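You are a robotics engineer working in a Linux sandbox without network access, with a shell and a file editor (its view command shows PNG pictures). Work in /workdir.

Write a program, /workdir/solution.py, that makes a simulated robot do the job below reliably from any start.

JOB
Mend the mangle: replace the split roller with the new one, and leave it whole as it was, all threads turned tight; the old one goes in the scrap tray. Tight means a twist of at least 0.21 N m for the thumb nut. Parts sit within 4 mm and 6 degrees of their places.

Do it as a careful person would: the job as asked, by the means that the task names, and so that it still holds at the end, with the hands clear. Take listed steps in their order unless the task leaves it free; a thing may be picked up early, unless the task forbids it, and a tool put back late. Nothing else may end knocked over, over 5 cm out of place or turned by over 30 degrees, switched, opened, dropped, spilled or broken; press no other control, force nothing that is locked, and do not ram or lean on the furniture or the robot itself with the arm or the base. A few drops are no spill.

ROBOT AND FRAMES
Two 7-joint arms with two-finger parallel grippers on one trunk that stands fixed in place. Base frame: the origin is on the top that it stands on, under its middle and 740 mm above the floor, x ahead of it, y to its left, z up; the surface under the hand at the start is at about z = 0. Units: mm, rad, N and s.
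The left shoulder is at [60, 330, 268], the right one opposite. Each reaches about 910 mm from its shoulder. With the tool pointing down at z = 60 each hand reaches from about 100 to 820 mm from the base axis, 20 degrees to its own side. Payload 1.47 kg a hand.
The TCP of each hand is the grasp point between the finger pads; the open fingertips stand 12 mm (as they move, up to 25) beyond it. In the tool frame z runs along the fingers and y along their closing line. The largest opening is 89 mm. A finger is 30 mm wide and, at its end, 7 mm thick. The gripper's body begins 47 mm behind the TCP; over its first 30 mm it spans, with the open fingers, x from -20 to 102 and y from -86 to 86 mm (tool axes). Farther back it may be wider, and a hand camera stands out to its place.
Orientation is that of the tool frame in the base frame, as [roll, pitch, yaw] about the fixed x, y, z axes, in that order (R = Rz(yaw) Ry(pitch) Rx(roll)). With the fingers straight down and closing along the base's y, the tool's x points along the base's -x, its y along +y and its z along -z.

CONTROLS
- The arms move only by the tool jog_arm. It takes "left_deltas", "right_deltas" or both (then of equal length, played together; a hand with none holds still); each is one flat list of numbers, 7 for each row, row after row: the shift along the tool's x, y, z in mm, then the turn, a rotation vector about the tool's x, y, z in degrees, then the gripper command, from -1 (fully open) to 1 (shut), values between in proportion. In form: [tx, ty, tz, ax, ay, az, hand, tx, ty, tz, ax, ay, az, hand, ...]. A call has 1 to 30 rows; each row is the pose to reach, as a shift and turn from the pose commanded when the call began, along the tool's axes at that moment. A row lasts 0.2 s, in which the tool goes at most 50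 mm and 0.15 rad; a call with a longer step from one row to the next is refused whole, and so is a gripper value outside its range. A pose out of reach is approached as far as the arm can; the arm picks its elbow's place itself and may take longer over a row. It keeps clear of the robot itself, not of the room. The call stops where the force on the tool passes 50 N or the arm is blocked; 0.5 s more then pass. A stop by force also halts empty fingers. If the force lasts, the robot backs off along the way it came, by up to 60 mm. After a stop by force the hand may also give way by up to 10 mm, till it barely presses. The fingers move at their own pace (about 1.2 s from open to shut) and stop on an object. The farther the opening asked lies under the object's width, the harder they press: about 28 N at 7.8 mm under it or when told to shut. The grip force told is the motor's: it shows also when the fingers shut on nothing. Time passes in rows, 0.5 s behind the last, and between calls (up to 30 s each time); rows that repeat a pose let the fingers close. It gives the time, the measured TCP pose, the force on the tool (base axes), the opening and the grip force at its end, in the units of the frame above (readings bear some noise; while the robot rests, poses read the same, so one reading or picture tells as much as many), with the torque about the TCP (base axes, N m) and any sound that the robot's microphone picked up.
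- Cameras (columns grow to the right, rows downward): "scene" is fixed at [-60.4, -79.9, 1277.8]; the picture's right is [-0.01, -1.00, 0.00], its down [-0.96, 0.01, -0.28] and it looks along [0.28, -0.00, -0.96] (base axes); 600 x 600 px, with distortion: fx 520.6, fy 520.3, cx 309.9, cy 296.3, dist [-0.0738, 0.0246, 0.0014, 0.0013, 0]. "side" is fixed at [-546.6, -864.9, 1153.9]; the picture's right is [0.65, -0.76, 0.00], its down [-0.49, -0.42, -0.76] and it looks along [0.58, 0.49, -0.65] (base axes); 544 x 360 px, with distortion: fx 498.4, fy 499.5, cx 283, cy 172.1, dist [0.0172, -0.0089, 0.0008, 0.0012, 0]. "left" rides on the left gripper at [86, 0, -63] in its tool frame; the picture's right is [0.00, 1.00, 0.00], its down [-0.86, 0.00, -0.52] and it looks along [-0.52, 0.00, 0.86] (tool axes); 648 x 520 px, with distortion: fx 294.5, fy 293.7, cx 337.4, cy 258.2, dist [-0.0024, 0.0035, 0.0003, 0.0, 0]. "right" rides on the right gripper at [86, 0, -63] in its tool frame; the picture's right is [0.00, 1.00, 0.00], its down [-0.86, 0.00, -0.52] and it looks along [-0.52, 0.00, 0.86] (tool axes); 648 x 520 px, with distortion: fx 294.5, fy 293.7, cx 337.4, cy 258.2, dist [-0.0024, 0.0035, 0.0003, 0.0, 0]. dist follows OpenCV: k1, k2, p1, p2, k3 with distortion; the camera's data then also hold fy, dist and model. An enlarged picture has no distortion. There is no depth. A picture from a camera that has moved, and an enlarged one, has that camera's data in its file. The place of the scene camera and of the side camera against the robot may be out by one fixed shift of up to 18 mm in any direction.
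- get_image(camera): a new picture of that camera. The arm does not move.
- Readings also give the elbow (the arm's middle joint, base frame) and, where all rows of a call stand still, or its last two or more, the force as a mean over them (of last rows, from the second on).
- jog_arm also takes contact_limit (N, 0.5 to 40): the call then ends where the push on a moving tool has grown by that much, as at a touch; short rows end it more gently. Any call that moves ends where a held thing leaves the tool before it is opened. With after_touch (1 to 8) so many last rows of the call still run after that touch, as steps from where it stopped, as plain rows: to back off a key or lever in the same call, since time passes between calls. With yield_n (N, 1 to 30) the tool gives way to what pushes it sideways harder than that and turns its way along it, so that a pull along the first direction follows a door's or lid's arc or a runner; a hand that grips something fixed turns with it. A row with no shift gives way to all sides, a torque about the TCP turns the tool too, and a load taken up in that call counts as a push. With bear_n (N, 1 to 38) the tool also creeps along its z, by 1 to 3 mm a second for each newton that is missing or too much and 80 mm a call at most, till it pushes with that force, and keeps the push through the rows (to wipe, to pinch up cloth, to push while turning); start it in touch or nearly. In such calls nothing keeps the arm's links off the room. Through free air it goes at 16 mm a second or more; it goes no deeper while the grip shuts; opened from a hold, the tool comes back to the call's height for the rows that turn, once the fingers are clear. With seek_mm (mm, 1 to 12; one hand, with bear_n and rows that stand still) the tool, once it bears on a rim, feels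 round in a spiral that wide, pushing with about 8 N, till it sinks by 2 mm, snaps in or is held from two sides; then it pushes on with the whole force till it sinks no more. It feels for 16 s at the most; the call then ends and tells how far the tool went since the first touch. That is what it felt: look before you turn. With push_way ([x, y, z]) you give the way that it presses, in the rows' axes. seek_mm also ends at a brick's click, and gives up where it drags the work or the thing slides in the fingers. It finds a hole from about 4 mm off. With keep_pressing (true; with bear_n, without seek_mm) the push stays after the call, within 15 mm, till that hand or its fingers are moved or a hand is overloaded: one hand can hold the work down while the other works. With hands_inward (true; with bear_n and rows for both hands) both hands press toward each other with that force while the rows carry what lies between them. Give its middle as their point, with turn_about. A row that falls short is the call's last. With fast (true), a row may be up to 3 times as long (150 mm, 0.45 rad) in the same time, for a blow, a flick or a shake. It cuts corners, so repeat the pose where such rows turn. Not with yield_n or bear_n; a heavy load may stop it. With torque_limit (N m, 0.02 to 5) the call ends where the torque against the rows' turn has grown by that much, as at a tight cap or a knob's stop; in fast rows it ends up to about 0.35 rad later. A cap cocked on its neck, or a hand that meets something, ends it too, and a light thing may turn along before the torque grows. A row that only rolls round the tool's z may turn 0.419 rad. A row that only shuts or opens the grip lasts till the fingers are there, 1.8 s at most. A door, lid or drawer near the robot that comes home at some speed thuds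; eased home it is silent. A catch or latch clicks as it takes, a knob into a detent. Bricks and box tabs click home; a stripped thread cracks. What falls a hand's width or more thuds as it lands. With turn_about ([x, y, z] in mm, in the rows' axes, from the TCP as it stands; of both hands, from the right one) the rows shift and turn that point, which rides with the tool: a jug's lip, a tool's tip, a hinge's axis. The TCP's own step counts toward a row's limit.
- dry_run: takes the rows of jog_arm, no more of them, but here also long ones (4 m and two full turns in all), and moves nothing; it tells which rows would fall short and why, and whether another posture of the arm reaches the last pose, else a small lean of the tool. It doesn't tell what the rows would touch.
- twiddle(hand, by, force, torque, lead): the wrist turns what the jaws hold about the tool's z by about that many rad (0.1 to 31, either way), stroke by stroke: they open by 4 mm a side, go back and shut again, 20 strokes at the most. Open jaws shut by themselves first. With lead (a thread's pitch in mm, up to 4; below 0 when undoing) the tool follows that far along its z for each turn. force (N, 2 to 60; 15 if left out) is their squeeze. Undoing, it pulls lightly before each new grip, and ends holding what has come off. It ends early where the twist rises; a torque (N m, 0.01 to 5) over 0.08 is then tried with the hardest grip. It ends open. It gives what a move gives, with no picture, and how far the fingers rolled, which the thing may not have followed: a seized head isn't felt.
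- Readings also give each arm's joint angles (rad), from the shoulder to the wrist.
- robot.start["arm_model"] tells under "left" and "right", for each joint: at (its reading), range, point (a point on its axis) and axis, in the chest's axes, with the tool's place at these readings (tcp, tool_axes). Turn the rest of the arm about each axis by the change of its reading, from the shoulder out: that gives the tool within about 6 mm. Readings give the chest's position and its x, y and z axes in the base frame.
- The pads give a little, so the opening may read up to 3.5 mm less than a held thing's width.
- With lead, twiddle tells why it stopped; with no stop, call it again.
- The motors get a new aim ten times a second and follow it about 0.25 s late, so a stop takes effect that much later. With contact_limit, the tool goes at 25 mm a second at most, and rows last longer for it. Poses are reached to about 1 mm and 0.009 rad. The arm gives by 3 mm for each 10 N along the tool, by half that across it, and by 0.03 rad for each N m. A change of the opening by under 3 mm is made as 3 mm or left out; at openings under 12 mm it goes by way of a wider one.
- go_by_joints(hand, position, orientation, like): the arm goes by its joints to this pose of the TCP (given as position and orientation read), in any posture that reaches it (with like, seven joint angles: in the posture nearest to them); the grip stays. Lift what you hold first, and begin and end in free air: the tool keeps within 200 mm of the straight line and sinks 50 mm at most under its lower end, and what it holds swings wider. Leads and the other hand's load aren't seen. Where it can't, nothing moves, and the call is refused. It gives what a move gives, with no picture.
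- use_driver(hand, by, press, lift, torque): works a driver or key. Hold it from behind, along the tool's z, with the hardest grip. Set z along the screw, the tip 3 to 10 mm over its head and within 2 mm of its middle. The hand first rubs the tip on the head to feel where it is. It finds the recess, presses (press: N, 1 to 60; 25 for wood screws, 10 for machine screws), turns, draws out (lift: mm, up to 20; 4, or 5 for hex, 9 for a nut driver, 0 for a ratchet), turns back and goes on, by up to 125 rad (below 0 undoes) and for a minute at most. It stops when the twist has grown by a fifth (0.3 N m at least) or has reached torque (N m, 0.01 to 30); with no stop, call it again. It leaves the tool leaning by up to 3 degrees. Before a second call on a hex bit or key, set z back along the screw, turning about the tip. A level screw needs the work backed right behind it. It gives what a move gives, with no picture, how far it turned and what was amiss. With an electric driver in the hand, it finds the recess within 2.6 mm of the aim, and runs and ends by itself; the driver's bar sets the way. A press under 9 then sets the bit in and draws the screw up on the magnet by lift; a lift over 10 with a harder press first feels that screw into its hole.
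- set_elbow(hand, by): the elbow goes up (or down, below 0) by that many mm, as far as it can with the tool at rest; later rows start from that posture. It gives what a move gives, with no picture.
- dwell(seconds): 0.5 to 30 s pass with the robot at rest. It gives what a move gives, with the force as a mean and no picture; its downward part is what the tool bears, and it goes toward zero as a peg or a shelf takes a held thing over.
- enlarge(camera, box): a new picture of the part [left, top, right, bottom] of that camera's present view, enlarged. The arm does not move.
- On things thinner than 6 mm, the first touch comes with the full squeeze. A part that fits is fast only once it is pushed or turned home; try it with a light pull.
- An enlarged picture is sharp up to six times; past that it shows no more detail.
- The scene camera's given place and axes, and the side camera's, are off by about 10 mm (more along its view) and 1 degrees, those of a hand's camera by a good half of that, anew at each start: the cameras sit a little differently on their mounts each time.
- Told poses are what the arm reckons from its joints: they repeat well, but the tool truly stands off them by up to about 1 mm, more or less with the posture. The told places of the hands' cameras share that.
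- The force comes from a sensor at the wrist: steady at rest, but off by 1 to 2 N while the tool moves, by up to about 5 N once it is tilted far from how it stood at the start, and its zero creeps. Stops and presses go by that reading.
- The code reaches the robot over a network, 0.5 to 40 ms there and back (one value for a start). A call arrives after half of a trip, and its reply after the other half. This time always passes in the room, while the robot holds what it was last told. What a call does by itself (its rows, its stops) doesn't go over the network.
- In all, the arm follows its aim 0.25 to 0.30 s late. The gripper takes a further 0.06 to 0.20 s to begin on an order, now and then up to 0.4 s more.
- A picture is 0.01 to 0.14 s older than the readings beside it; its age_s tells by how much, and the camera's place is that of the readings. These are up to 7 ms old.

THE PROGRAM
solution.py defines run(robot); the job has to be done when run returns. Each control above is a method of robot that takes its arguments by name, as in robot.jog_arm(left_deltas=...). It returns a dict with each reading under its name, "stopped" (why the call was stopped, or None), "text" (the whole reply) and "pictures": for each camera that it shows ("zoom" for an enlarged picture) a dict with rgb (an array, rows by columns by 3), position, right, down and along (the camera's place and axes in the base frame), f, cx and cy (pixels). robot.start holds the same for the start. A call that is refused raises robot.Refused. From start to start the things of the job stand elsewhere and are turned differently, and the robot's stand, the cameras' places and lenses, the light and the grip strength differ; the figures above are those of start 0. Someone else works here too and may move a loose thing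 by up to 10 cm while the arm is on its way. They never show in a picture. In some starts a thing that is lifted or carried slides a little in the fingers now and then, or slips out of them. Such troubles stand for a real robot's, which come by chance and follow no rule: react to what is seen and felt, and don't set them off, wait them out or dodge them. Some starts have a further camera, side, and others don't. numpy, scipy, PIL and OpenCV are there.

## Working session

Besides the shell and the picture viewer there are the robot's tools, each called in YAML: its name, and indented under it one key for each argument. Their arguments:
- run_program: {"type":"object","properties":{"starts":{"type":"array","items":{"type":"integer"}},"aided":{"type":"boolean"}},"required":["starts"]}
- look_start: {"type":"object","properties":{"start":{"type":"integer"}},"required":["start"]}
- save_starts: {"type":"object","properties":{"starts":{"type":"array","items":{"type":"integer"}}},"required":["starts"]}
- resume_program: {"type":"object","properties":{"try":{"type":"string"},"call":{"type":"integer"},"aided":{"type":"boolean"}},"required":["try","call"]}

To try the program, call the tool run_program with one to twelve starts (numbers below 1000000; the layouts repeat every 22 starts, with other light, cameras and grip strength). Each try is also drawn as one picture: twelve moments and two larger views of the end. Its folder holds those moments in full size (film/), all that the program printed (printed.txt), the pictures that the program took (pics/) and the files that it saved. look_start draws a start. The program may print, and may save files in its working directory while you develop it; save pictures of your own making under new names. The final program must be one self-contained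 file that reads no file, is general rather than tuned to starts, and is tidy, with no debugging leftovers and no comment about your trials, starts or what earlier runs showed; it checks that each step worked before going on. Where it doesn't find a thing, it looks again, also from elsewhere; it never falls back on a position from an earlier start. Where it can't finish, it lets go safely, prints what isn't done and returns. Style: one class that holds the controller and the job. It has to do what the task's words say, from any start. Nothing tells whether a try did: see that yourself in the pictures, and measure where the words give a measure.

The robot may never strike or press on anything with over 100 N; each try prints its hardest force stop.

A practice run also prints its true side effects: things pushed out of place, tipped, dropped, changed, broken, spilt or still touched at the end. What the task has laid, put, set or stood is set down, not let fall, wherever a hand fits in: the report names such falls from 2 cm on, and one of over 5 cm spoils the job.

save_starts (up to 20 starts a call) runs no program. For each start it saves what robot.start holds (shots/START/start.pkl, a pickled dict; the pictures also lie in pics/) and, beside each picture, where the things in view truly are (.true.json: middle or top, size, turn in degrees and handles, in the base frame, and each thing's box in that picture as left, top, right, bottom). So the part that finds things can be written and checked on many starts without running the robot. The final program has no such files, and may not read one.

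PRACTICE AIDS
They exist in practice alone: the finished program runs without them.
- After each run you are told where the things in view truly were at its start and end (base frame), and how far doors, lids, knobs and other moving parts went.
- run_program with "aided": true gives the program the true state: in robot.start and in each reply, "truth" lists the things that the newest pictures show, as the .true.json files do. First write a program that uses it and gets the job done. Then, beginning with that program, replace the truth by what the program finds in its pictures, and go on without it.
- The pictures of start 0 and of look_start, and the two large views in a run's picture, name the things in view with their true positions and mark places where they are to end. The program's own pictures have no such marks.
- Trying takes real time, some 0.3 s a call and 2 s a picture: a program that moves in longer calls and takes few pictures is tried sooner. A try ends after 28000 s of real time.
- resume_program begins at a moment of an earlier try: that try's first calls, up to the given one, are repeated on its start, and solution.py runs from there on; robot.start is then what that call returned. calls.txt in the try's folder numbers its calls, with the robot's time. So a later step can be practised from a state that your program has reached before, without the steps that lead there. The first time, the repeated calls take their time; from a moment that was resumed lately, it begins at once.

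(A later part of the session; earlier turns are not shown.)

```bash
cd /workdir && cat src/60_mender.py | sed -n 1,520p
```

```text
# ------------------------------------------------------------------------------------------------ job

class Mender:
    """Controller and job. A step that fails raises RuntimeError; the part is then taken up afresh."""

    def __init__(self, robot):
        def thing(name, kind, seat=None, seated=False):
            return Record(name=name, kind=kind, form=kind.form, pose=None, seat=seat, seated=seated, handled=False,
                          turns=0.0, lost=False, glimpses=[], misses=0, width=None, origin=None, hand=None, gripped=None, held=None)

        self.robot, self.reply = robot, robot.start
        chest = shift(*self.reply["chest position"])
        chest[:3, :3] = Rotation.from_matrix(np.array(self.reply["chest axes"]).T).as_matrix()
        self.arms = {hand: arm_of(self.reply["arm_model"][hand], chest) for hand in HANDS}
        self.mast = np.array([ball for capsule in MAST_CAPSULES for ball in balls_along(*capsule)])
        self.openings = {hand: min(self.reply[hand + "_width"], 89.0) for hand in HANDS}
        self.waiting_poses = {hand: hanging(arm.shoulder[0] + 190, arm.shoulder[1] - 250 * arm.mirror, 450, -100 * DEG * arm.mirror)
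                              for hand, arm in self.arms.items()}
        self.aims = {hand: self.tool(hand) for hand in HANDS}
        self.waiting = set()

        self.frame, self.tray = thing("mangle", FRAME), thing("scrap tray", TRAY)
        self.rest, self.leaflet = thing("roller rest", REST), thing("leaflet", LEAFLET)
        self.stack = [thing(name, kind, seat, True) for name, kind, seat in STACK]
        self.old, self.new = thing("split roller", ROLLER, ROLLER_SEAT, True), thing("new roller", ROLLER, ROLLER_SEAT)
        self.old.form = roller_shape("wood")
        self.things = [self.frame, self.tray, self.rest, self.leaflet, *self.stack, self.old, self.new]

        # A Kalman filter keeps how each camera sits on its mount and where the mangle stands.
        self.mounts = {hand: inverse(self.tool(hand)) @ camera_of(self.reply["pictures"][hand]) for hand in HANDS}
        self.doubt = np.diag(np.square(([5] * 3 + [0.01] * 3) * 2 + [30, 30, 0.5, 0.001, 0.001, 0.1]))
        self.grid = grid_of(np.arange(-200, 1100, 6), np.arange(-900, 900, 6))
        self.bare = np.zeros(self.grid.shape[:2], bool)
        self.shunned, self.last_view = [], None

    # ------------------------------------------------------------------------------------ readings

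    def tool(self, hand):
        pose = shift(*self.reply[hand + "_position"])
        pose[:3, :3] = Rotation.from_euler("xyz", self.reply[hand + "_orientation"]).as_matrix()
        return pose

    def angles(self, hand):
        return np.array(self.reply[hand + "_joint angles"])

    def force(self, hand):
        return np.array(self.reply.get(hand + "_mean force", self.reply[hand + "_force"]))

    def fell_short(self):
        return "out of reach" in self.reply["text"]

    def load(self, hand):
        return next((thing for thing in self.things if thing.hand == hand), None)

    def check_load(self, hand):
        """A held part goes with its hand, unless the fingers have closed past it."""
        part = self.load(hand)
        if part and not part.seated:
            part.pose = self.tool(hand) @ part.held
            if self.reply[hand + "_width"] < 0.45 * part.width:
                part.hand, part.lost = None, True
                part.pose = upright(*part.pose[:2, 3], 0, heading(part.pose)) @ part.kind.rests[0]
                raise RuntimeError(f"the {part.name} has slipped out of the fingers")

    # -------------------------------------------------------------------------------------- moving

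    @staticmethod
    def deltas(hand, rows):
        """Rows of shift, turn and opening, as the robot takes them."""
        rows = np.array(rows, float)
        return {hand + "_deltas": np.c_[rows[:, :3], rows[:, 3:6] / DEG, 1 - rows[:, 6] / 44.5].ravel().tolist()}

    def rows_to(self, hand, poses):
        back, rows = inverse(self.aims[hand]), []
        for pose in poses:
            six = six_of(back @ pose)
            if rows and np.linalg.norm(six[3:] - rows[-1][3:6]) > math.pi:
                six[3:] *= 1 - 2 * math.pi / np.linalg.norm(six[3:])
            rows.append([*six, self.openings[hand]])
        return rows

    def jog(self, hand, rows, **limit):
        """Drive rows; tells whether the limit on force or torque ended them. Rows count from the pose last commanded,
        round which the readings scatter, so that pose is reckoned from the rows and only drawn towards the readings."""
        self.waiting.discard(hand)
        self.openings[hand] = rows[-1][6]
        self.reply = self.robot.jog_arm(**self.deltas(hand, rows), **limit)
        reckoned, tool = self.aims[hand] @ pose_of(rows[-1][:6]), self.tool(hand)
        distance, angle = gap(reckoned, tool)
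        lost = self.reply["stopped"] or self.fell_short() or distance > 4 or angle > 0.03
        self.aims[hand] = tool if lost else between(reckoned, tool, min(0.7, 0.25 + np.linalg.norm(rows[-1][:3]) / 500), 0.2)
        self.check_load(hand)
        if self.reply["stopped"] and not limit:
            raise RuntimeError(f"the {hand} arm was stopped: {self.reply['stopped']}")
        return bool(self.reply["stopped"])

    def drive(self, hand, poses, **limit):
        for first in range(0, len(poses), 30):
            if self.jog(hand, self.rows_to(hand, poses[first:first + 30]), **limit):
                return True
            distance, angle = gap(self.tool(hand), poses[first:first + 30][-1])
            if distance > 9 or angle > 0.1:
                raise RuntimeError(f"the {hand} arm fell short of its way")
        return False

    def in_reach(self, hand, rows):
        return "fall short" not in self.robot.dry_run(**self.deltas(hand, rows))["text"]

    def move(self, hand, *goals, step=45.0, **limit):
        """Drive straight from pose to pose."""
        return self.drive(hand, [pose for a, b in zip((self.aims[hand], *goals), goals) for pose in straight(a, b, step)], **limit)

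    def rise(self, hand, by, **how):
        return self.move(hand, raised(self.aims[hand], by), **how)

    def grip(self, hand, opening):
        self.jog(hand, [[0, 0, 0, 0, 0, 0, opening]])

    def give_way(self, hand, free):
        """Follow the push of a gripped part that is held fast, along the closing line, till none is left."""
        for _ in range(3):
            push = (self.force(hand) - free) @ self.tool(hand)[:3, 1]
            if abs(push) < 2.5:
                return
            self.jog(hand, [[0, np.clip(0.2 * push, -3, 3), 0, 0, 0, 0, 0]] * 2)

    def lower(self, hand, goal, beyond, limit):
        """Feel straight down to a little beyond the goal, slowly at both ends. Gives the height over the goal at
        which something was touched, or None."""
        height = self.aims[hand][2, 3] - goal[2, 3]
        heights = [height]
        while heights[-1] > -beyond:
            heights.append(max(-beyond, heights[-1] - (1.5 if heights[-1] > height - 6 or heights[-1] < 6 else 3.5)))
        stopped = self.drive(hand, [raised(goal, by) for by in heights[1:]], contact_limit=limit)
        height = self.tool(hand)[2, 3] - goal[2, 3]
        return height if stopped or height > 2 - beyond else None

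    # ------------------------------------------------------------------------------------ planning

    def fixed_balls(self, hand, planned=False):
        """The mast and the other arm, as it stands or as it will wait."""
        other = HANDS[1 - HANDS.index(hand)]
        angles = self.angles(other)
        if planned and other not in self.waiting:
            angles = postures(self.arms[other], [self.waiting_poses[other]], 0)[0][0]
        balls = arm_balls(self.arms[other], angles, hand_balls(self.openings[other]))
        return np.r_[balls.centres, self.mast[:, :3]], np.r_[balls.radii + 12, self.mast[:, 3]]

    def room_round(self, centres, radii, ignore):
        """How far balls are from the table and the things."""
        room = centres[..., 2] - radii
        for thing in self.things:
            if thing.pose is not None and thing.hand is None and thing is not ignore:
                room = np.minimum(room, room_to_boxes(centres, radii, thing.kind.boxes, thing.pose))
        return room

    def clearance(self, hand, angles, opening, ignore=None, laden=False, planned=False):
        """For rows of joint angles: the room round the hand and its load, and that round the arm and to the robot."""
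        part = self.load(hand)
        load = moved(part.held, part.kind.outposts) if laden and part else np.zeros((0, 3))
        balls = arm_balls(self.arms[hand], angles, np.r_[hand_balls(opening), np.c_[load, np.full(len(load), 5)]])
        room = self.room_round(balls.centres, balls.radii, ignore)
        moving, outer, inner = balls.links > 0, balls.links > 4, balls.links < 2
        to_others = room_to_balls(balls.centres[..., moving, :], balls.radii[moving], *self.fixed_balls(hand, planned))
        balls.radii[len(balls.radii) - len(load):] += 20  # the robot keeps itself clear of its links, but not its load
        to_itself = room_to_balls(balls.centres[..., outer, :], balls.radii[outer], balls.centres[..., inner, :], balls.radii[inner])
        to_things = room[..., moving & (balls.links < 6)].min(-1) - 5
        return room[..., balls.links == 6].min(-1), np.minimum(to_things, np.minimum(to_others, to_itself))

    def handiness(self, hand, chains, opening, ignore=None):
        """What it costs a hand to take up all poses of each chain; endless where it can't."""
        arm, chains = self.arms[hand], np.array(chains)
        costs = np.full(len(chains), np.inf)
        for swivel in SWIVELS:
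            wanting = np.flatnonzero(costs > 1.5)
            if len(wanting):
                angles, reached = postures(arm, chains[wanting].reshape(-1, 4, 4), swivel)
                reached = reached.reshape(len(wanting), -1).all(1)
                wanting, angles = wanting[reached], angles.reshape(len(wanting), -1, 7)[reached]
            if len(wanting):
                at_hand, at_arm = self.clearance(hand, angles, opening, ignore, planned=True)
                cost = (awkwardness(arm, angles) + crowding(at_hand - 0.5, 2) + crowding(at_arm, 25)).max(1)
                costs[wanting] = np.minimum(costs[wanting], cost)
        return costs

    def path_costs(self, hand, starts, paths, legs, ignore):
        """What it costs to drive each path and then the legs, of which the first has to lead through free air."""
        arm, part = self.arms[hand], self.load(hand)
        opening = part.width if part else self.openings[hand]
        angles, reached = follow(arm, starts, paths)
        costs = np.where(reached.all(1), [path_time(path, bool(part)) for path in paths], np.inf)
        going = np.flatnonzero(reached.all(1))
        if len(going):
            at_hand, at_arm = self.clearance(hand, angles[going], opening, laden=True)
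            now_hand, now_arm = self.clearance(hand, self.angles(hand)[None], opening, laden=True)
            costs[going] += (1 + 2 * bool(part)) * crowding(at_hand.min(1) - min(6, now_hand[0] - 3), 10 if part else 20)
            costs[going] += crowding(at_arm.min(1) - min(0, now_arm[0] - 3), 25)
            costs[going] += awkwardness(arm, angles[going]).max(1) / 2 + awkwardness(arm, angles[going, -1])
        going = np.flatnonzero(np.isfinite(costs))
        if len(going) and len(legs):
            later, reached = follow(arm, angles[going, -1], [sum(legs, [])] * len(going))
            at_hand, at_arm = self.clearance(hand, later, opening, ignore, laden=True)
            cost = crowding(at_hand[:, :len(legs[0])].min(1) - 6, 8) + crowding(at_arm.min(1), 25)
            costs[going] += np.where(reached.all(1), cost + awkwardness(arm, later).max(1), np.inf)
        return costs

    def way_to(self, hand, goal, legs=(), ignore=None):
        """The cheapest path to a pose that the robot, too, finds in reach, with its cost; endless if there is none."""
        paths = routes(self.arms[hand], self.aims[hand], goal)
        costs = self.path_costs(hand, self.angles(hand), paths, legs, ignore)
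        for index in np.argsort(costs)[:np.isfinite(costs).sum()]:
            path = paths[index]
            if self.in_reach(hand, self.rows_to(hand, path[::-1 - len(path) // 24][::-1] + [leg[-1] for leg in legs])):
                return path, costs[index]
        return [], np.inf

    def go(self, hand, goal, then=(), ignore=None):
        """Take a hand to a pose, in a posture from which it can go on through the poses then. Tells if there is a way."""
        if goal is not self.waiting_poses[hand]:
            self.step_aside(HANDS[1 - HANDS.index(hand)])
        legs = [straight(a, b, 30) for a, b in zip([goal, *then], then)]
        path, cost = self.way_to(hand, goal, legs, ignore)
        if cost > path_time(path, bool(self.load(hand))) + 3 and self.change_posture(hand, goal, legs, ignore, cost):
            path, cost = self.way_to(hand, goal, legs, ignore)
        if path:
            self.drive(hand, [*path, goal])
        return bool(path)

    def change_posture(self, hand, goal, legs, ignore, to_beat):
        """Go by the joints, high over the table, to a posture from which a goal costs less. Tells if that was done."""
        arm, part = self.arms[hand], self.load(hand)

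        def over(pose):
            offset = pose[:2, 3] - arm.shoulder[:2]
            offset *= np.clip(np.linalg.norm(offset), 220, 520) / np.linalg.norm(offset)
            return shift(*arm.shoulder[:2] + offset, max(440 if part else 370, pose[2, 3])) @ shift(*-pose[:3, 3]) @ pose

        likes = np.array([postures(arm, [over(goal)], swivel)[0][0] for swivel in SWIVELS])
        costs = np.min([self.path_costs(hand, likes, [[over(goal), *down]] * len(likes), legs, ignore)
                        for down in sorted(routes(arm, over(goal), goal), key=len)[:4]], axis=0) + (30 if part else 4)
        up = self.way_to(hand, over(self.aims[hand]))[0] if costs.min() < to_beat else []
        if not up:
            return False
        swings = np.linspace(follow(arm, self.angles(hand), [up])[0][0, -1], likes, 16)
        at_hand, at_arm = self.clearance(hand, swings, self.openings[hand], laden=True)
        costs += crowding(at_hand.min(0) - 20, 30) + crowding(at_arm.min(0), 25) + path_time(up, bool(part))
        if not costs.min() < to_beat:
            return False
        self.drive(hand, up)
        try:
            self.reply = self.robot.go_by_joints(
                hand=hand, position=over(goal)[:3, 3].tolist(), like=likes[costs.argmin()].tolist(),
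                orientation=Rotation.from_matrix(goal[:3, :3]).as_euler("xyz").tolist())
        except self.robot.Refused as refusal:
            print(f"The {hand} arm keeps its posture: {refusal}")
        self.aims[hand] = self.tool(hand)
        self.check_load(hand)
< truncated lines 258-270 >
... who, pose in self.shunned if who == hand and gap(pose, goal)[0] < 40 and gap(pose, goal)[1] < 0.2)
        return travel_time(self.tool(hand), goal) + 4 * others_busy + shunned

    # ------------------------------------------------------------------------------------- looking

    def view(self, hand, reply):
        """The hand camera's picture in a reply, with what of the robot may be in it."""
        view = view_of(reply["pictures"][hand])
        view.hand, view.tool, view.colours = hand, self.tool(hand), colour_masks(view)
        view.pose = view.tool @ self.mounts[hand]
        view.covers = [(finger_shape(np.clip(self.reply[hand + "_width"], 0, 89)), self.tool(hand))]
        own, (centres, radii) = arm_balls(self.arms[hand], self.angles(hand), np.zeros((0, 4))), self.fixed_balls(hand)
        view.balls = Record(centres=np.r_[own.centres[own.links < 4], centres], radii=np.r_[own.radii[own.links < 4], radii])
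        self.last_view = view
        return view

    def look(self, hand):
        return self.view(hand, self.robot.get_image(camera=hand))

    def look_at(self, target, hands, earlier=(), height=370):
        """A view of a point from a handy place, from another side than the earlier views; None if there is none."""
        choices = []
        for hand, (slant, extra) in itertools.product(hands, ((0.6, 0), (1.2, 25))):
            poses = [viewpoint(target, yaw, height - 4 * extra, slant) for yaw in np.arange(12) * 30 * DEG]
            for pose, cost in zip(poses, self.handiness(hand, [[pose] for pose in poses], self.openings[hand])):
                alike = sum(max(0.0, pose[:3, 1] @ view.pose[:3, 0] + 0.3) for view in earlier)
                choices.append((cost + extra + self.start_cost(hand, pose) + 8 * alike + 30 * bool(self.load(hand)), hand, pose))
        for cost, hand, pose in sorted(choices, key=lambda choice: choice[0])[:6]:
            if np.isfinite(cost) and self.go(hand, pose):
                return self.look(hand)
        return None

    def shapes_but(self, thing):
        """The shape that is fitted for a thing, and the other things as (shape, pose)."""
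        own = [part for part in self.things if thing is self.frame and part.seated and (part.kind is BAR or not part.handled)]
        others = [(other.kind.form, other.pose) for other in self.things
                  if other.pose is not None and other is not thing and not any(other is part for part in own)]
        return joined([(thing.form, np.eye(4)), *((part.kind.form, part.seat) for part in own)]), others

    def put_mangle(self, pose):
        self.frame.pose = pose
        for part in self.things:
            if part.seated:
                part.pose = raised(pose @ part.seat, thread_height(part.turns))

    def find(self, thing, views, radius=None):
        """Look for a thing in views, all over the table or within a radius of its last place. Tells if it was found.
        A brass part that is made out only by its colour keeps the views of that as its glimpses."""
        kind, others = thing.kind, self.shapes_but(thing)[1]
        views, thing.glimpses = [*thing.glimpses, *views], []
        covering = [other for other in self.things if other.pose is not None and other is not thing]
        if kind.brass:
            covering = [other for other in covering if other.kind.brass or other is self.leaflet]
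        masks = [unhidden(view, [(other.form, other.pose) for other in covering if not (other is self.tray or other is self.rest
                                 or other.seated and thing is self.frame)]) for view in views]
        best, vague = Record(merit=0.0), Record(merit=0.0)
        for number, poses in enumerate(self.guesses(thing, views, masks, radius)):
            for fit in (fit for guess in poses for fit in self.fits(thing, guess, views)):
                if kind.brass:
                    shares = brass_share(views, masks, moved(fit.pose, 0.85 * kind.outposts + 0.15 * kind.middle), others)
                    shares = shares[~np.isnan(shares)]
                    brass = shares.sum() / max(1, len(shares))
                    if len(shares) > 1 and brass > 0.8 and brass + fit.merit > vague.merit + 0.08:
                        vague = Record(merit=brass + fit.merit, pose=fit.pose)
                    fit.merit *= min(1.0, 0.3 + brass)
                if fit.merit > best.merit + 0.03:
                    best = fit
            if number >= bool(radius) and best.merit > 0.8:
                break
        unmoved = best.merit and radius and not thing.lost and is_near(kind, thing.pose, best.pose, 5, 0.12)
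        if best.merit < (0.5 if unmoved else 0.55 if is_long(kind) and kind is not LEAFLET else 0.62):
            if not vague.merit:
                return False
            best, thing.glimpses = vague, views[-4:]
        pose = upright(*best.pose[:2, 3], 0, heading(best.pose)) if thing.seat is None else settled(kind, best.pose)
        if kind.repeat == math.pi and tilt(pose) < 0.5 and thing.pose is not None and pose[:3, 0] @ thing.pose[:3, 0] < 0:
            pose = pose @ turn(z=math.pi)
        thing.pose, thing.lost = pose, False
        if thing is self.frame:
            self.doubt[[12, 13, 17], [12, 13, 17]] += np.square([8, 8, 0.03])
            self.put_mangle(thing.pose)
        return True

    def guesses(self, thing, views, masks, radius):
        """Lists of poses that a thing may have, the likelier ones first: where it was, lying on the table, and for
        a part also leaning on something or lying on top of it."""
        kind, (form, others) = thing.kind, self.shapes_but(thing)
        if radius:
            yield [thing.pose]
            steps = np.arange(-radius, radius + 1, 6 if is_long(kind) else 3)
            grid = grid_of(thing.pose[0, 3] + steps, thing.pose[1, 3] + steps)
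            allowed = np.ones(grid.shape[:2], bool)
        else:
            grid, allowed = self.grid, self.table(views)
        lying = []
        for rest in kind.rests:
            lying.append([pose for _, pose in likely_poses(views, masks, kind, form, raised(rest, 8 * (kind is ROLLER)), grid, allowed)])
            yield lying[-1]
        if thing.handled:
            yield [raised(pose, 10 if is_long(kind) else 3) for poses in lying for pose in poses[:2]]
        if kind.brass:
            for spot in brass_spots(views, masks, others):
                chosen = [index for index, view in enumerate(views) if not hidden(view.pose[:3, 3], spot[None], others)[0]]
                poses = brass_poses([views[index] for index in chosen], [masks[index] for index in chosen], kind, spot)
                yield [levelled(kind, pose) for pose in poses[:6]] + poses
        elif thing.handled:
            over = [upright(*pose[:2, 3], 0, heading(pose)) for pose in (thing.pose, self.frame.pose)]
            yield [dropped(kind, pose @ rest, others) for pose in over for rest in kind.rests]

    def fits(self, thing, guess, views):
        """Fit a thing to the two views that show a guessed pose best: to both at once, but to one after the other for
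        the mangle, on which the cameras are yet to be calibrated."""
        kind, (form, others) = thing.kind, self.shapes_but(thing)
        rough, fine = spreads_of(kind, guess)

        def worth(view):
            return len(visible_edges(view, form, guess, others).index) / np.linalg.norm(view.pose[:3, 3] - guess[:3, 3])

        def fitted(chosen, pose, spread):
            pivot = upright(*moved(pose, kind.middle * (thing.seat is not None)), heading(pose))
            return fit_pose(chosen, form, pose, spread, pivot, others)

        ranked = sorted(views, key=worth)[-2:]
        for chosen in [[view] for view in ranked[::-1]] if kind is FRAME else [ranked]:
            fit = fitted(chosen, guess, fine)
            if rough:
                fit = max(fit, fitted(chosen, fitted(chosen, guess, rough).pose, fine), key=lambda fit: fit.share)
            if kind is BLOCK and tilt(guess) < 2 and fit.share > 0.5 and is_at_rest(kind, guess) and abs(guess[2, 0]) < 0.1:
                flipped = fitted(chosen, fit.pose @ turn(z=math.pi), fine)
                fit = flipped if outdoes(flipped, fit) else fit
            fit.merit = fit.share * min(1.0, fit.count / 60)
            if thing.handled and (thing.lost or gap(fit.pose, thing.pose)[0] > 20):
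                points = moved(fit.pose, form.points)
                if max(intrusion(points, others), -points[:, 2].min()) > 4:
                    fit.merit *= 0.72
                if kind is SPRING and points[:, 2].max() < 60:
                    fit.merit *= 0.6 + 0.4 * share_beside_table(chosen, form, fit.pose, others)
            if thing.seat is not None and kind is not ROLLER and not is_at_rest(kind, guess):
                fit.merit *= 0.93 if is_level(kind, fit.pose) else 0.87
            yield fit

    def table(self, views):
        """The cells of the grid within the outline of the table, as far as it has been seen."""
        bare = self.bare | self.bare_in(views)
        outline = np.zeros(bare.shape, np.uint8)
        if bare.any():
            cv2.fillConvexPoly(outline, cv2.convexHull(cv2.findNonZero(bare.astype(np.uint8))), 1)
        return outline > 0

    def bare_in(self, views):
        hits = colour_counts(views, [unhidden(view, ()) for view in views], "table", self.grid)[1]
        return cv2.morphologyEx((hits > 0).astype(np.uint8), cv2.MORPH_OPEN, np.ones((7, 7))) > 0

    def seek(self, thing, views=()):
        """Find a thing in the views, or else from other sides of its last place and from all over the table. Gives the
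        views that this took."""
        views = list(views)
        if views and self.find(thing, views):
            return views
        near = [] if thing.pose is None else [(thing.pose[:3, 3] * (1, 1, 0), 340, 260)] * 3
        top = [] if thing.seat is None or not thing.handled else [(moved(self.frame.pose, (0, 0, 150)), 370, None)] * 2
        spots = ((420, 0), (330, -380), (330, 380), (150, 0), (750, 0), (100, -560), (100, 560))
        for target, height, radius in (*near, *top, *(((*spot, 0), 430, None) for spot in spots)):
            view = self.look_at(target, HANDS, views[-(3 if radius else 1):], height)
            views += [view] * (view is not None)
            if view and self.find(thing, views, radius):
                return views
        raise RuntimeError(f"the {thing.name} isn't to be seen")

    def measure_mangle(self, view):
        """Correct the mangle's pose and the mount of a view's camera by the view. Tells whether it shows the mangle."""
        first = 6 * HANDS.index(view.hand)
        for searched in (False, True):
            if searched and not self.find(self.frame, [view], 160):
                return False
            pivot = self.frame.pose @ shift(z=180)
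            lever, slopes = adjoint(inverse(pivot) @ view.pose), np.zeros((6, 18))
            slopes[:, first:first + 6], slopes[:, 12:] = -lever, np.eye(6)
            noise = lever @ np.diag(np.square([0.35] * 3 + [0.0012] * 3)) @ lever.T
            spread = np.sqrt(np.diag(slopes @ self.doubt @ slopes.T + noise)) + [2.5, 2.5, 0.5, 0.002, 0.002, 0.006]
            form, others = self.shapes_but(self.frame)
            fit = fit_pose([view], form, self.frame.pose, spread, pivot, others)
            if fit.share > (0.5 if searched else 0.62) and fit.count > 50:
                break
        else:
            return False
        miss = six_of(inverse(pivot) @ fit.pose @ shift(z=180))
        noise += np.linalg.inv(0.1 * fit.information + np.diag((3 * spread) ** -2.0))
        self.doubt[[12, 13, 17], [12, 13, 17]] += np.square([0.1, 0.1, 0.0005])
        if miss @ np.linalg.solve(slopes @ self.doubt @ slopes.T + noise, miss) > 30:
            self.doubt[[12, 13, 17], [12, 13, 17]] += np.square([8, 8, 0.03])
        gain = self.doubt @ slopes.T @ np.linalg.inv(slopes @ self.doubt @ slopes.T + noise)
        change = gain @ miss
        self.doubt -= gain @ slopes @ self.doubt
        for hand, six in zip(HANDS, (change[:6], change[6:12])):
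            self.mounts[hand] = self.mounts[hand] @ pose_of(six)
        self.put_mangle(pivot @ pose_of(change[12:]) @ shift(z=-180))
        view.pose = view.tool @ self.mounts[view.hand]
        return True

    def measure(self, thing, view):
        """Measure a thing that isn't held in a view. Tells whether the view shows it; if not, it is sought."""
        whole = self.frame if thing.seated else thing
        if self.measure_mangle(view) if whole is self.frame else self.find(thing, [view], 150):
            return True
        self.seek(whole)
        return False

    def measure_load(self, part, view):
        """Find how a part lies in the fingers now: about as it was gripped, unless it has clearly slid."""
        tool, others, best = self.tool(part.hand), self.shapes_but(part)[1], None
        for spread in ([1.5, 0.6, 0.6, 0.006, 0.004, 0.006], [6, 0.6, 6, 0.008, 0.2, 0.006], [14, 0.6, 8, 0.008, 0.08, 0.006]):
            fit = fit_pose([view], part.form, tool @ part.gripped, spread, tool @ shift(z=part.kind.depth), others)
            if best is None or fit.share > best.share + 0.08 and fit.hits.sum() > best.hits.sum():
                best, slid = fit, best is not None
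        part.lost = best.share < 0.5
        if not part.lost:
            part.pose, part.held = best.pose, inverse(tool) @ best.pose
            part.gripped = part.held if slid else part.gripped

    def survey(self):
        """Find the things, calibrate both hand cameras on the mangle and map the bare table."""
        views = [self.view(hand, self.robot.start) for hand in HANDS]
        for hand in sorted(HANDS, key=lambda hand: -abs(self.tool(hand)[1, 3])):
            self.step_aside(hand)
        views += [self.look(hand) for hand in HANDS]
        self.seek(self.frame, views)
        for hand in HANDS[::-1] if self.frame.pose[1, 3] > 0 else HANDS:
            tried, good = [], 0
            while good < 3:
                view = self.look_at(moved(self.frame.pose, (0, 0, 150)), [hand], tried) if len(tried) < 7 else None
                if view is None:
                    raise RuntimeError(f"the {hand} camera can't be calibrated on the mangle")
                tried.append(view)
                good += self.measure_mangle(view)
            views += tried
        for view in views:
            view.pose = view.tool @ self.mounts[view.hand]
        self.bare = self.bare_in(views)
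        try:
            self.seek(self.leaflet, views)
        except RuntimeError as snag:
            print(f"Going on: {snag}.")
        self.seek(self.tray, views)
        self.seek(self.new, views)
        self.rest.pose = upright(*self.new.pose[:2, 3], 0, heading(self.new.pose))
        self.find(self.rest, views, 200)

    # ------------------------------------------------------------------------------ taking and putting

    def free_places(self, part, hand, rest):
```

```bash
cd /workdir && sed -n 256,272p src/60_mender.py; echo ......; sed -n 520,790p src/60_mender.py
```

```text
        self.aims[hand] = self.tool(hand)
        self.check_load(hand)
        return True

    def step_aside(self, hand):
        """Take a hand out to its own side, clear of the other one's work."""
        if hand not in self.waiting:
            if not self.go(hand, self.waiting_poses[hand]):
                raise RuntimeError(f"the {hand} arm finds no way aside")
            self.waiting.add(hand)

    def start_cost(self, hand, goal):
        """About the seconds that a hand needs to get to a pose, with those for the other one to step aside."""
        others_busy = any(other not in self.waiting for other in HANDS if other != hand)
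        shunned = sum(30 for who, pose in self.shunned if who == hand and gap(pose, goal)[0] < 40 and gap(pose, goal)[1] < 0.2)
        return travel_time(self.tool(hand), goal) + 4 * others_busy + shunned

......
    def free_places(self, part, hand, rest):
        """Poses in which a part can rest on the table with room round it, with their costs."""
        free = self.bare.astype(np.uint8)
        origin = self.grid[0, 0, :2]
        for thing in self.things:
            if thing.pose is not None and thing is not part and not thing.seated:
                corners = moved(thing.pose, list(itertools.product(*np.c_[thing.kind.boxes[:, 0].min(0), thing.kind.boxes[:, 1].max(0)])))
                outline = cv2.convexHull(np.rint((corners[:, :2] - origin) / 6).astype(np.int32))
                cv2.fillConvexPoly(free, outline, 0)
                cv2.polylines(free, [outline], True, 0, 13 if corners[:, 2].max() > 100 else 1)
        room = cv2.distanceTransform(free, cv2.DIST_L2, 5) * 6
        spots = self.grid[::4, ::4][room[::4, ::4] > 25]
        spine = np.linspace(-120, 120, 7) if is_long(part.kind) else np.zeros(1)
        reach = np.linalg.norm(spots[:, :2] - self.arms[hand].shoulder[:2], axis=1)
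        far = np.linalg.norm(spots[:, :2] - moved(self.frame.pose, part.seat[:3, 3])[:2], axis=1)
        base = far / 110 + (np.maximum(reach - 540, 0) + np.maximum(260 - reach, 0) + np.maximum(160 - spots[:, 0], 0)) / 15
        places = []
        for yaw in heading(self.frame.pose) + np.arange(12) * 30 * DEG:
            cells = np.rint((spots[:, None, :2] + np.outer(spine, (math.cos(yaw), math.sin(yaw))) - origin) / 6).astype(int)
            cells = np.clip(cells, 0, np.array(room.shape[::-1]) - 1)
            costs = base + 4 * crowding(room[cells[..., 1], cells[..., 0]].min(1) - 12 - part.kind.boxes[:, 1, 1].max(), 60)
            for _ in range(4):
                if len(costs) and np.isfinite(costs.min()):
                    spot = spots[costs.argmin()]
                    places.append((upright(*spot[:2], 0, yaw) @ rest, costs.min()))
                    costs = np.where(np.linalg.norm(spots - spot, axis=1) < 90, np.inf, costs)
        return places

    def endings(self, part, place, hand, grip, start):
        """Where a hand can put a part that it holds with a grip, as (cost, part's pose, height to hover at), best first."""
        kind, rest = part.kind, best_rest(part.kind, grip)
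        if place is None:
            ends = self.free_places(part, hand, rest)
            if part.hand and part.origin is not None:
                ends.append((part.origin, 60.0))
        else:
            seat = place.pose @ (part.seat if place is self.frame else TRAY_SEAT)
            ends = [(pose, 0.0) for pose in same_seats(kind, seat)]
        if not ends:
            return []
        hover = 60 if place is None else 130 if place is self.tray else hover_height(kind) - part.seat[2, 3]
        chains = [[raised(pose @ grip, by) for by in (4 * (place is None), 25, hover)] for pose, _ in ends]
        for next_grip, _ in righting_grips(kind, rest)[:1] if place is None and is_toppled(kind, rest) else ():
            chains = [[backed(pose @ next_grip, 10), *chain] for chain, (pose, _) in zip(chains, ends)]
        costs = self.handiness(hand, chains, kind.width + 12, part)
        hovers = np.array([start, *(chain[-1] for chain in chains)])
        rolls = postures(self.arms[hand], hovers, 0)[0][:, 6]
        costs += np.maximum(np.linalg.norm(hovers[:, :3, 3] - start[:3, 3], axis=1) / 90, np.abs(rolls - rolls[0]) / 0.28)[1:]
        found = [(cost + extra, pose, hover) for cost, (pose, extra) in zip(costs, ends) if np.isfinite(cost)]
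        return sorted(found, key=lambda ending: ending[0])

    def turning_cost(self, part, hand):
        """About the seconds that a hand loses in changing its grip while it turns a nut."""
        grip = grips_of(NUT, False)[0][0]
        chains = [[pose @ grip] for pose in same_seats(NUT, self.frame.pose @ part.seat)]
        return 150 / (np.isfinite(self.handiness(hand, chains, NUT.width + 10, part)).sum() + 0.1)

    def holds_on(self, part, stage):
        """The holds on a part for which the fingers have room: plain ones at stage 0, tilted ones at 1, rough ones at 2."""
        kind = part.kind
        if stage < 2:
            holds = [] if part.glimpses else proper_holds(kind, part.pose, stage == 1)
        else:
            holds = [] if part.seated else rough_holds(kind, part.pose, 20 if part.glimpses else 9)
        if part.seated or not holds:
            return holds
        checks = [((hold.tool, hold.width - 6), (hold.tool, hold.opening), (backed(hold.tool, 80), hold.opening)) for hold in holds]
        balls = {opening: hand_balls(opening) for hold in holds for opening in (hold.width - 6, hold.opening)}
        centres = np.array([[moved(tool, balls[opening][:, :3]) for tool, opening in check] for check in checks])
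        rooms = (self.room_round(centres, hand_balls(0)[:, 3], part).min(2) - (-1, 0.5, 7)).min(1)
        holds = [hold for hold, room in zip(holds, rooms) if room > 0]
        if stage == 2:
            for hold, room in zip(holds, rooms[rooms > 0]):
                hold.cost += 20 + 2 * crowding(room, 4)
            holds = [hold for hold in sorted(holds, key=lambda hold: hold.cost)[:400]
                     if is_workable(kind, best_rest(kind, hold.grip) @ hold.grip, -3.5)]
        return holds

    def takings(self, part, place, rough):
        """The ways to take a part, best first. Those that aren't direct can only bring it to the table. Rough holds are
        considered if there are no others, or if they are asked for."""
        kind, found = part.kind, []
        lift = hover_height(kind) - part.seat[2, 3] if part.seated else 60
        for stage in range(3):
            if any(taking.direct and taking.cost < 55 for taking in found) or stage == 2 and found and not rough:
                break
            holds = self.holds_on(part, stage)
            chains = np.array([[backed(hold.tool, 80), backed(hold.tool, 25), hold.tool, raised(hold.tool, lift)] for hold in holds])
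            for hand in HANDS:
                costs, onward = np.array([hold.cost for hold in holds], float), {}
                for opening in {hold.opening for hold in holds}:
                    chosen = [hold.opening == opening for hold in holds]
                    costs[chosen] += self.handiness(hand, chains[chosen], opening, part)
                if kind is NUT and (part.seated or place is self.frame and stage < 2 and not is_toppled(kind, part.pose)):
                    costs += self.turning_cost(part, hand)
                for number in np.argsort(costs)[:min(16, np.isfinite(costs).sum())]:
                    hold, chain = holds[number], list(chains[number])
                    key = hold.grip.tobytes()
                    if key not in onward:
                        ends = self.endings(part, place, hand, hold.grip, chain[-1]) if hold.direct else []
                        onward[key] = (ends or self.endings(part, None, hand, hold.grip, chain[-1]), bool(ends))
                    ends, direct = onward[key]
                    if ends:
                        cost = costs[number] + self.start_cost(hand, chain[0]) + ends[0][0] + 55 * (not direct)
                        found.append(Record(cost=cost, hand=hand, hold=hold, chain=chain, lift=lift, direct=direct))
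        return sorted(found, key=lambda taking: taking.cost)

    def approach(self, part, place):
        """Bring a hand over a part and look at it. Gives the way to take it, and the tool's pose for that."""
        for _ in range(5):
            for taking in self.takings(part, place, part.misses > 1)[:6]:
                hand, chain = taking.hand, taking.chain
                self.openings[hand] = taking.hold.opening
                peeks = [chain[0] @ shift(x=60 - part.kind.along)] * (is_long(part.kind) and not part.seated)
                if any(self.go(hand, start, chain, part) for start in (*peeks, chain[0])):
                    break
                self.shunned.append((hand, chain[0]))
            else:
                part.misses += 1
                self.review(part, self.seek(self.frame if part.seated else part))
                continue
            planned = part.pose
            seen = self.measure(part, self.look(hand))
            if is_near(part.kind, planned, part.pose, 15, 0.2):
                tool = aligned(part.kind, part.pose, planned) @ inverse(planned) @ taking.hold.tool
                if seen and self.in_reach(hand, self.rows_to(hand, [backed(tool, 30), tool, raised(tool, taking.lift)])):
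                    return taking, tool
                self.shunned.append((hand, chain[0]))
        raise RuntimeError(f"no hand gets to the {part.name}")

    def has_stayed(self, part, view):
        """Whether a view shows a loose part where it was seen last."""
        before, others = part.pose, self.shapes_but(part)[1]
        share = fit_pose([view], part.form, before, [1.5, 1.5, 1, 0.01, 0.01, 0.02], others=others).share
        if share < 0.65 and self.find(part, [view], 150):
            return gap(before @ shift(*part.kind.middle), part.pose @ shift(*part.kind.middle))[0] < 5
        return share > 0.4

    def take(self, part, place):
        """Grip a part and lift it clear. Tells whether it can go to the place with that grip."""
        taking, tool = self.approach(part, place)
        hand, hold, kind = taking.hand, taking.hold, part.kind
        over = backed(tool, kind.depth + 14 + kind.boxes[:, 1, 2].max() - kind.pinch)
        self.move(hand, backed(tool, 70), over)
        if self.move(hand, tool, step=5, contact_limit=5) and gap(self.tool(hand), tool)[0] > 2.5:
            self.missed(part, taking, f"the fingers met something on their way to the {part.name}")
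        if not part.seated and not part.glimpses and not self.has_stayed(part, self.look(hand)):
            raise RuntimeError(f"the {part.name} isn't between the fingers")
        free = self.force(hand)
        self.grip(hand, 0)
        width = self.reply[hand + "_width"]
        if not (width > 0.4 * hold.width if hold.rough else -4.5 < width - hold.width < 2.5):
            self.missed(part, taking, f"the fingers missed the {part.name}")
        part.hand, part.width, part.gripped, part.held = hand, width, inverse(hold.grip), inverse(hold.grip)
        part.handled, part.misses, part.glimpses, part.origin = True, 0, [], None if part.seated else part.pose
        if part.seated:
            self.give_way(hand, free)
            if kind is NUT:
                self.unscrew(part)
            self.draw_out(part)
        else:
            self.rise(hand, taking.lift, step=20)
            if free[2] - self.force(hand)[2] > kind.weight + 2:
                self.lower(hand, tool, 0, 8)
                self.let_go(part)
                self.review(part, self.seek(part))
                self.missed(part, taking, f"something else came up with the {part.name}")
        return taking.direct

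    def missed(self, part, taking, why):
        """Give up a try at gripping a part; from the second on, another way is taken."""
        part.misses += 1
        self.shunned += [(taking.hand, taking.chain[0])] * (part.misses > 1)
        raise RuntimeError(why)

    def draw_out(self, part):
        """Lift a part out of the mangle, gently while it is guided."""
        hand, kind = part.hand, part.kind
        part.seated = False
        self.check_load(hand)
        for _ in range(4):
            if not self.rise(hand, max(1, kind.entry + 5 - part.pose[2, 3]), step=5, contact_limit=kind.weight + 8):
                self.rise(hand, hover_height(kind) - part.pose[2, 3], step=25)
                return
            self.move(hand, shift(*np.clip(0.17 * self.force(hand)[:2], -1.5, 1.5), -1) @ self.aims[hand])
        part.seated = True
        raise RuntimeError(f"the {part.name} sticks in the mangle")

    def peeks(self, part, hover, place):
        """Poses at or beside a hover pose from which the camera sees a place past a held part, best first."""
        def cost(tool):
            view = Record(**vars(self.last_view))
            view.pose = tool @ self.mounts[part.hand]
            view.covers = [(finger_shape(part.kind.width), tool), (part.kind.form, tool @ part.held)]
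            count = len(visible_edges(view, place.kind.form, place.pose).index)
            return travel_time(self.tool(part.hand), tool) + 2 * travel_time(tool, hover) + max(0, 250 - count) / 10

        offsets = [(0, 0, 0)] * (not is_long(part.kind)) + list(itertools.product((-85, 35, 155), (-170, -75, 75, 170), (0, 60)))
        return sorted((shift(*moved(turn(z=heading(hover)), offset)) @ hover for offset in offsets), key=cost)[:8]

    def carry(self, part, place):
        """Bring a held part near its place and look at both. Gives the part's pose there, as the picture shows it."""
        hand = part.hand
        for _ in range(4):
            grip = inverse(part.held)
            for _, end, hover in self.endings(part, place, hand, grip, self.tool(hand))[:8]:
                chain = [raised(end @ grip, hover), end @ grip]
                if any(self.go(hand, start, chain, part) for start in (self.peeks(part, chain[0], place) if place else chain[:1])):
                    break
            else:
                raise RuntimeError(f"the {hand} hand finds no way with the {part.name}")
            view = self.look(hand)
            self.measure_load(part, view)
            if place is not None:
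                if part.lost:
                    raise RuntimeError(f"the {part.name} doesn't lie in the fingers as it should")
                planned = place.pose
                if not (self.measure(place, view) and is_near(place.kind, planned, place.pose, 15, 0.1)):
                    continue
                end = place.pose @ inverse(planned) @ end
            if gap(grip, inverse(part.held))[1] < 0.1:
                return end, hover
        raise RuntimeError(f"the {part.name} can't be aimed at its place")

    def let_go(self, part, by=12):
        """Open the fingers and draw them back."""
        hand, part.hand = part.hand, None
        self.grip(hand, max(part.width, part.kind.width) + by)
        self.move(hand, backed(self.aims[hand], 12), backed(self.aims[hand], 80), step=35)

    def set_down(self, part, place):
        """Set a held part down on the table or in the tray."""
        hand = part.hand
        end, hover = self.carry(part, place)
        goal = end @ inverse(part.held)
        doubt = 25 * part.lost
        self.move(hand, raised(goal, hover), raised(goal, (36 if place else 12) + doubt), step=30)
        height = self.lower(hand, goal, 6 + doubt / 2, 3)
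        if height is None or height > 3.5 + doubt:
            self.move(hand, raised(goal, hover), step=25)
            self.bare &= np.linalg.norm(self.grid - end[:3, 3] * (1, 1, 0), axis=2) > (0 if place else 40)
            raise RuntimeError(f"the {part.name} found no even ground")
        tipping = abs(goal[2, 1]) > 0.6
        self.let_go(part, 4 if tipping else 12)
        part.pose, part.lost = end, part.lost or tipping
        if place is self.tray:
            view = self.look(hand)
            if self.measure(part, view) and (np.abs(moved(inverse(place.pose), part.pose[:3, 3])) > (22, 34, 34)).any():
                raise RuntimeError(f"the {part.name} doesn't lie in the tray")

    def refit(self, part):
        """Put a held part into its seat in the mangle, and look whether it sits. Where it catches, try beside."""
        hand, kind = part.hand, part.kind
        for attempt, (x, y) in enumerate(((0, 0), (0, 0), (1, 0), (-1, 0), (0, 1), (0, -1), (0, 0), (1.5, 1), (-1.5, -1))):
            if attempt % 5 == 1 or attempt == 0:
                end = self.carry(part, self.frame)[0]
            else:
                self.measure_load(part, self.look(hand))
            if self.feel_in(part, end @ shift(x * kind.play, y * kind.play) @ inverse(part.held)):
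                break
            self.draw_out(part)
        else:
            raise RuntimeError(f"the {part.name} won't go into its seat")
        part.seated = True
        if kind is NUT:
            self.screw_on(part)
        self.let_go(part)
        self.put_mangle(self.frame.pose)
        self.check_seat(part, self.look(hand))

    def feel_in(self, part, goal):
```

```bash
cd /workdir && sed -n 790,1010p src/60_mender.py
```

```text
    def feel_in(self, part, goal):
        """Lower a part into its seat, or a nut onto the start of its thread. Where it rubs or catches on the way, it
        goes on from a little beside. Tells whether it got there."""
        hand, kind = part.hand, part.kind
        entry = kind.entry - part.seat[2, 3]
        self.move(hand, raised(goal, hover_height(kind) - part.seat[2, 3]))
        self.move(hand, raised(goal, entry + 3), step=15)
        goal, free = raised(goal, thread_height(part.turns)), self.force(hand)
        nudges = [BLOCK_LEAN, shift(x=0.6)] * (kind is BLOCK) + [shift(x=0.6), shift(x=-0.6), shift(y=0.6), shift(y=-0.6)]
        before, height = np.inf, self.lower(hand, goal, 3.5, 4)
        while height is not None and height > 2 and kind is not NUT:
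            tool, aside = self.tool(hand), np.clip(0.2 * (self.force(hand) - free)[:2], -0.7, 0.7)
            goal = upright(*tool[:2, 3] + aside, goal[2, 3], heading(tool @ inverse(goal))) @ shift(*-goal[:3, 3]) @ goal
            if height > before - 2:
                if height > entry - 5 or not nudges:
                    break
                goal = goal @ part.held @ nudges.pop(0) @ inverse(part.held)
            self.move(hand, raised(goal, height + 1))
            before, height = height, self.lower(hand, goal, 4.5, 8)
        if kind is NUT and height is not None and height > 2:
            self.jog(hand, [[0] * 7], bear_n=6, seek_mm=3)
            height = self.tool(hand)[2, 3] - goal[2, 3]
        return height is not None and height < 2

    def sits(self, part, view):
        """Whether a view shows a part in its seat, and not over or beside it."""
        seat, others = raised(self.frame.pose @ part.seat, thread_height(part.turns)), self.shapes_but(part)[1]
        close = fit_pose([view], part.kind.form, seat, SEAT_SPREAD, seat, others)
        loose = fit_pose([view], part.kind.form, seat, [3, 3, 4, 0.03, 0.03, 0.03], seat, others)
        found = raised(loose.pose, max(0.0, seat[2, 3] - loose.pose[2, 3]))
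        return close.share > 0.5 and (is_near(part.kind, seat, found, 3.6, 5 * DEG) or loose.share < close.share + 0.1)

    def check_seat(self, part, view):
        if self.measure(part, view) and not self.sits(part, view):
            raise RuntimeError(f"the {part.name} doesn't sit in its place")

    # ---------------------------------------------------------------------------------------- nuts

    def swing(self, part):
        """The span over which the hand that holds a nut can roll: its heading in the middle, and the roll to each side."""
        hand, arm, limits = part.hand, self.arms[part.hand], []
        for way in (-1, 1):
            rolls = way * 0.2 * np.arange(1, 30)
            angles, reached = follow(arm, self.angles(hand), [[self.tool(hand) @ turn(z=roll) for roll in rolls]])
            at_hand, at_arm = self.clearance(hand, angles, NUT.width + 10, part)
            count, spare = int(np.cumprod(reached & (at_hand > 0) & (at_arm > 0)).sum()), 0
            while count and not self.in_reach(hand, [[0, 0, 0, 0, 0, roll, NUT.width + 10] for roll in rolls[:count]]):
                count, spare = count - 1, 1
            limits.append(way * 0.2 * max(0, count - spare))
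        low, high = np.array(limits) * 5.78 / max(5.78, limits[1] - limits[0])
        return Record(middle=heading(self.tool(hand)) - (low + high) / 2, half=(high - low) / 2)

    def rolled(self, part, span):
        return wrapped(span.middle - heading(self.tool(part.hand)))

    def stroke(self, part, span, angle, pace=0.417, **limit):
        """Turn a nut along its thread by an angle, or by the whole span if that is less. Where the span ends too soon, the
        hand first lets go and rolls back. Tells whether the limit ended the stroke."""
        def shares(roll, step):
            return np.linspace(0, 1, math.ceil(abs(roll) / step) + 1)

        if span.half < 0.35:
            raise RuntimeError(f"the {part.hand} hand has no room to turn the {part.name}")
        now, forth = self.rolled(part, span), np.clip(angle, -2 * span.half, 2 * span.half)
        back = np.clip(now + forth, -span.half, span.half) - forth - now
        back *= abs(back) > 0.03
        sink = thread_height(part.turns) - thread_height(part.turns - forth / (2 * math.pi))
        rows = [[0, 0, 0, 0, 0, back * share, NUT.width + 10] for share in shares(back, 0.417)] if back else []
        rows += [[0, 0, sink * share, 0, 0, back + forth * share, 0] for share in shares(forth, pace)]
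        stopped = self.jog(part.hand, rows, **limit)
        if self.fell_short():
            span.half = min(span.half, abs(self.rolled(part, span))) - 0.2
        if self.reply[part.hand + "_width"] < NUT.width + 4:
            part.turns -= (self.rolled(part, span) - now - back) / (2 * math.pi)
        return stopped

    def unscrew(self, part):
        """Turn a gripped nut off its thread, till it follows a light pull."""
        hand, span = part.hand, self.swing(part)
        for _ in range(math.ceil(36 / max(span.half, 0.3))):
            self.stroke(part, span, -2 * math.pi * max(0.4, THREAD_TURNS + 0.2 - part.turns))
            if part.turns > THREAD_TURNS:
                height = self.tool(hand)[2, 3]
                stopped = self.jog(hand, [[0, 0, -by, 0, 0, 0, 0] for by in range(5)], contact_limit=5)
                if not stopped and self.tool(hand)[2, 3] > height + 2:
                    return
                self.jog(hand, [[0, 0, self.tool(hand)[2, 3] - height + 1, 0, 0, 0, 0]])
        raise RuntimeError(f"the {part.name} won't come off its thread")

    def screw_on(self, part):
        """Turn a nut that stands on the start of its thread down, slowly near its seat, and tighten it."""
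        span, part.turns = self.swing(part), THREAD_TURNS
        angle, pace = span.half - self.rolled(part, span), 0.417
        for _ in range(10 + math.ceil(36 / max(span.half, 0.3))):
            if self.stroke(part, span, angle, pace, torque_limit=0.1) and self.tighten(part, span):
                if part.turns > 2:
                    raise RuntimeError(f"the {part.name} jams on its thread")
                part.turns = 0.0
                return
            angle, pace = (2 * math.pi * (part.turns - 0.15), 0.417) if part.turns > 0.25 else (1.8, 0.1)
        raise RuntimeError(f"the {part.name} turns without coming tight")

    def tighten(self, part, span):
        """Roll back for a fresh grip on a nut, and turn it on in small steps. Tells whether it held against the twist
        in two of them."""
        hand, now = part.hand, self.rolled(part, span)
        back = np.clip(span.half - 1.1, -span.half, now) - now
        self.jog(hand, [[0, 0, 0, 0, 0, back * share / 3, NUT.width + 10] for share in range(4)])
        slack, twists = self.reply[hand + "_ft_torque"][2], [0.0, 0.0]
        self.grip(hand, 0)
        for _ in range(int(min(1.1, 2 * span.half) / 0.05)):
            self.jog(hand, [[0, 0, 0, 0, 0, 0.05, 0]])
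            twists = sorted([*twists, self.reply[hand + "_ft_torque"][2] - slack])[-2:]
            if twists[0] > WANTED_TWIST:
                break
        return twists[0] > TIGHT_TWIST + 0.04

    # ----------------------------------------------------------------------------------------- job

    def back_off(self, part):
        """After a step that failed: leave a seated part where it is, and lift a hand that is among the things."""
        if part.hand and part.seated:
            self.let_go(part)
        for hand in HANDS:
            if self.aims[hand][2, 3] < 330:
                if not self.load(hand):
                    self.grip(hand, max(self.openings[hand], part.kind.width + 12))
                lifts = [(raised if self.load(hand) else backed)(self.aims[hand], by) for by in (25, 50, 75)]
                if self.in_reach(hand, self.rows_to(hand, lifts)):
                    self.drive(hand, lifts)

    def recover(self, part):
        """Find a part that has slipped: back in the mangle, if it slipped over its seat, or else on the table."""
        seat = self.frame.pose @ part.seat
        view = self.look_at(seat[:3, 3], HANDS, height=340) if math.dist(part.pose[:2, 3], seat[:2, 3]) < 20 else None
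        if view and self.measure_mangle(view):
            flipped = fit_pose([view], part.form, self.frame.pose @ part.seat @ SPRING_FLIP, SEAT_SPREAD, others=self.shapes_but(part)[1])
            if part.kind is SPRING and flipped.share > 0.75:
                part.pose, part.lost = flipped.pose, False
            elif self.sits(part, view):
                part.seated, part.lost = True, False
                self.put_mangle(self.frame.pose)
        if part.lost:
            self.review(part, self.seek(part))

    def review(self, part, views):
        """Measure again what stands loose round a part, since that may have been pushed."""
        points = moved(part.pose, part.kind.outposts)
        for thing in self.things:
            loose = not (thing is part or thing is self.frame or thing is self.leaflet or thing.seated or thing.hand)
            if loose and room_to_boxes(points, np.zeros(len(points)), thing.kind.boxes, thing.pose).min() < 150:
                self.find(thing, views, 150)

    def lies_free(self, part):
        """Whether a part lies where it is in the way of no other thing."""
        points = moved(part.pose, part.form.corners)
        return all(room_to_boxes(points, np.zeros(len(points)), thing.kind.boxes, thing.pose).min() > 25
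                   for thing in self.things if thing is not part and thing.pose is not None)

    def bring(self, part, place):
        """Bring a part into the mangle, into the tray or, with no place, onto the table. A grip with which that fails
        twice is given up: the part is set down on the table and taken afresh."""
        failed, chances = False, 0
        for _ in range(10):
            try:
                if failed:
                    failed = False
                    self.back_off(part)
                if part.lost and not part.hand:
                    self.recover(part)
                    if place is None and self.lies_free(part):
                        return
                if not part.hand:
                    chances = 2 * self.take(part, place)
                goal, chances = place if chances > 0 else None, chances - 1
                if goal is self.frame:
                    self.refit(part)
                else:
                    self.set_down(part, goal)
                if goal is place:
                    return
            except RuntimeError as snag:
                print(f"Trying again: {snag}.")
                failed = True
        raise RuntimeError(f"the {part.name} couldn't be brought to its place")

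    def mend(self):
        steps = [(part, None, "take off the " + part.name) for part in self.stack]
        steps += [(self.old, self.tray, "scrap the split roller"), (self.new, self.frame, "put in the new roller")]
        steps += [(part, self.frame, "put back the " + part.name) for part in self.stack[::-1]]
        try:
            self.survey()
            while steps:
                self.bring(*steps[0][:2])
                print(f"Done: {steps.pop(0)[2]}.")
        except (RuntimeError, self.robot.Refused) as snag:
            print(f"Stopped: {snag}. Not done: {', '.join(step[2] for step in steps)}.")
        self.finish()

    def finish(self):
        """Leave nothing in the hands, and take them clear of the work."""
        for part in self.things:
            try:
                if part.hand:
                    self.back_off(part)
                if part.hand:
                    self.bring(part, None)
            except (RuntimeError, self.robot.Refused) as snag:
                print(f"The {part.name} couldn't be set down: {snag}.")
        for hand in HANDS:
            try:
                self.step_aside(hand)
            except (RuntimeError, self.robot.Refused) as snag:
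                print(f"The {hand} hand isn't aside: {snag}.")


def run(robot):
    Mender(robot).mend()
```

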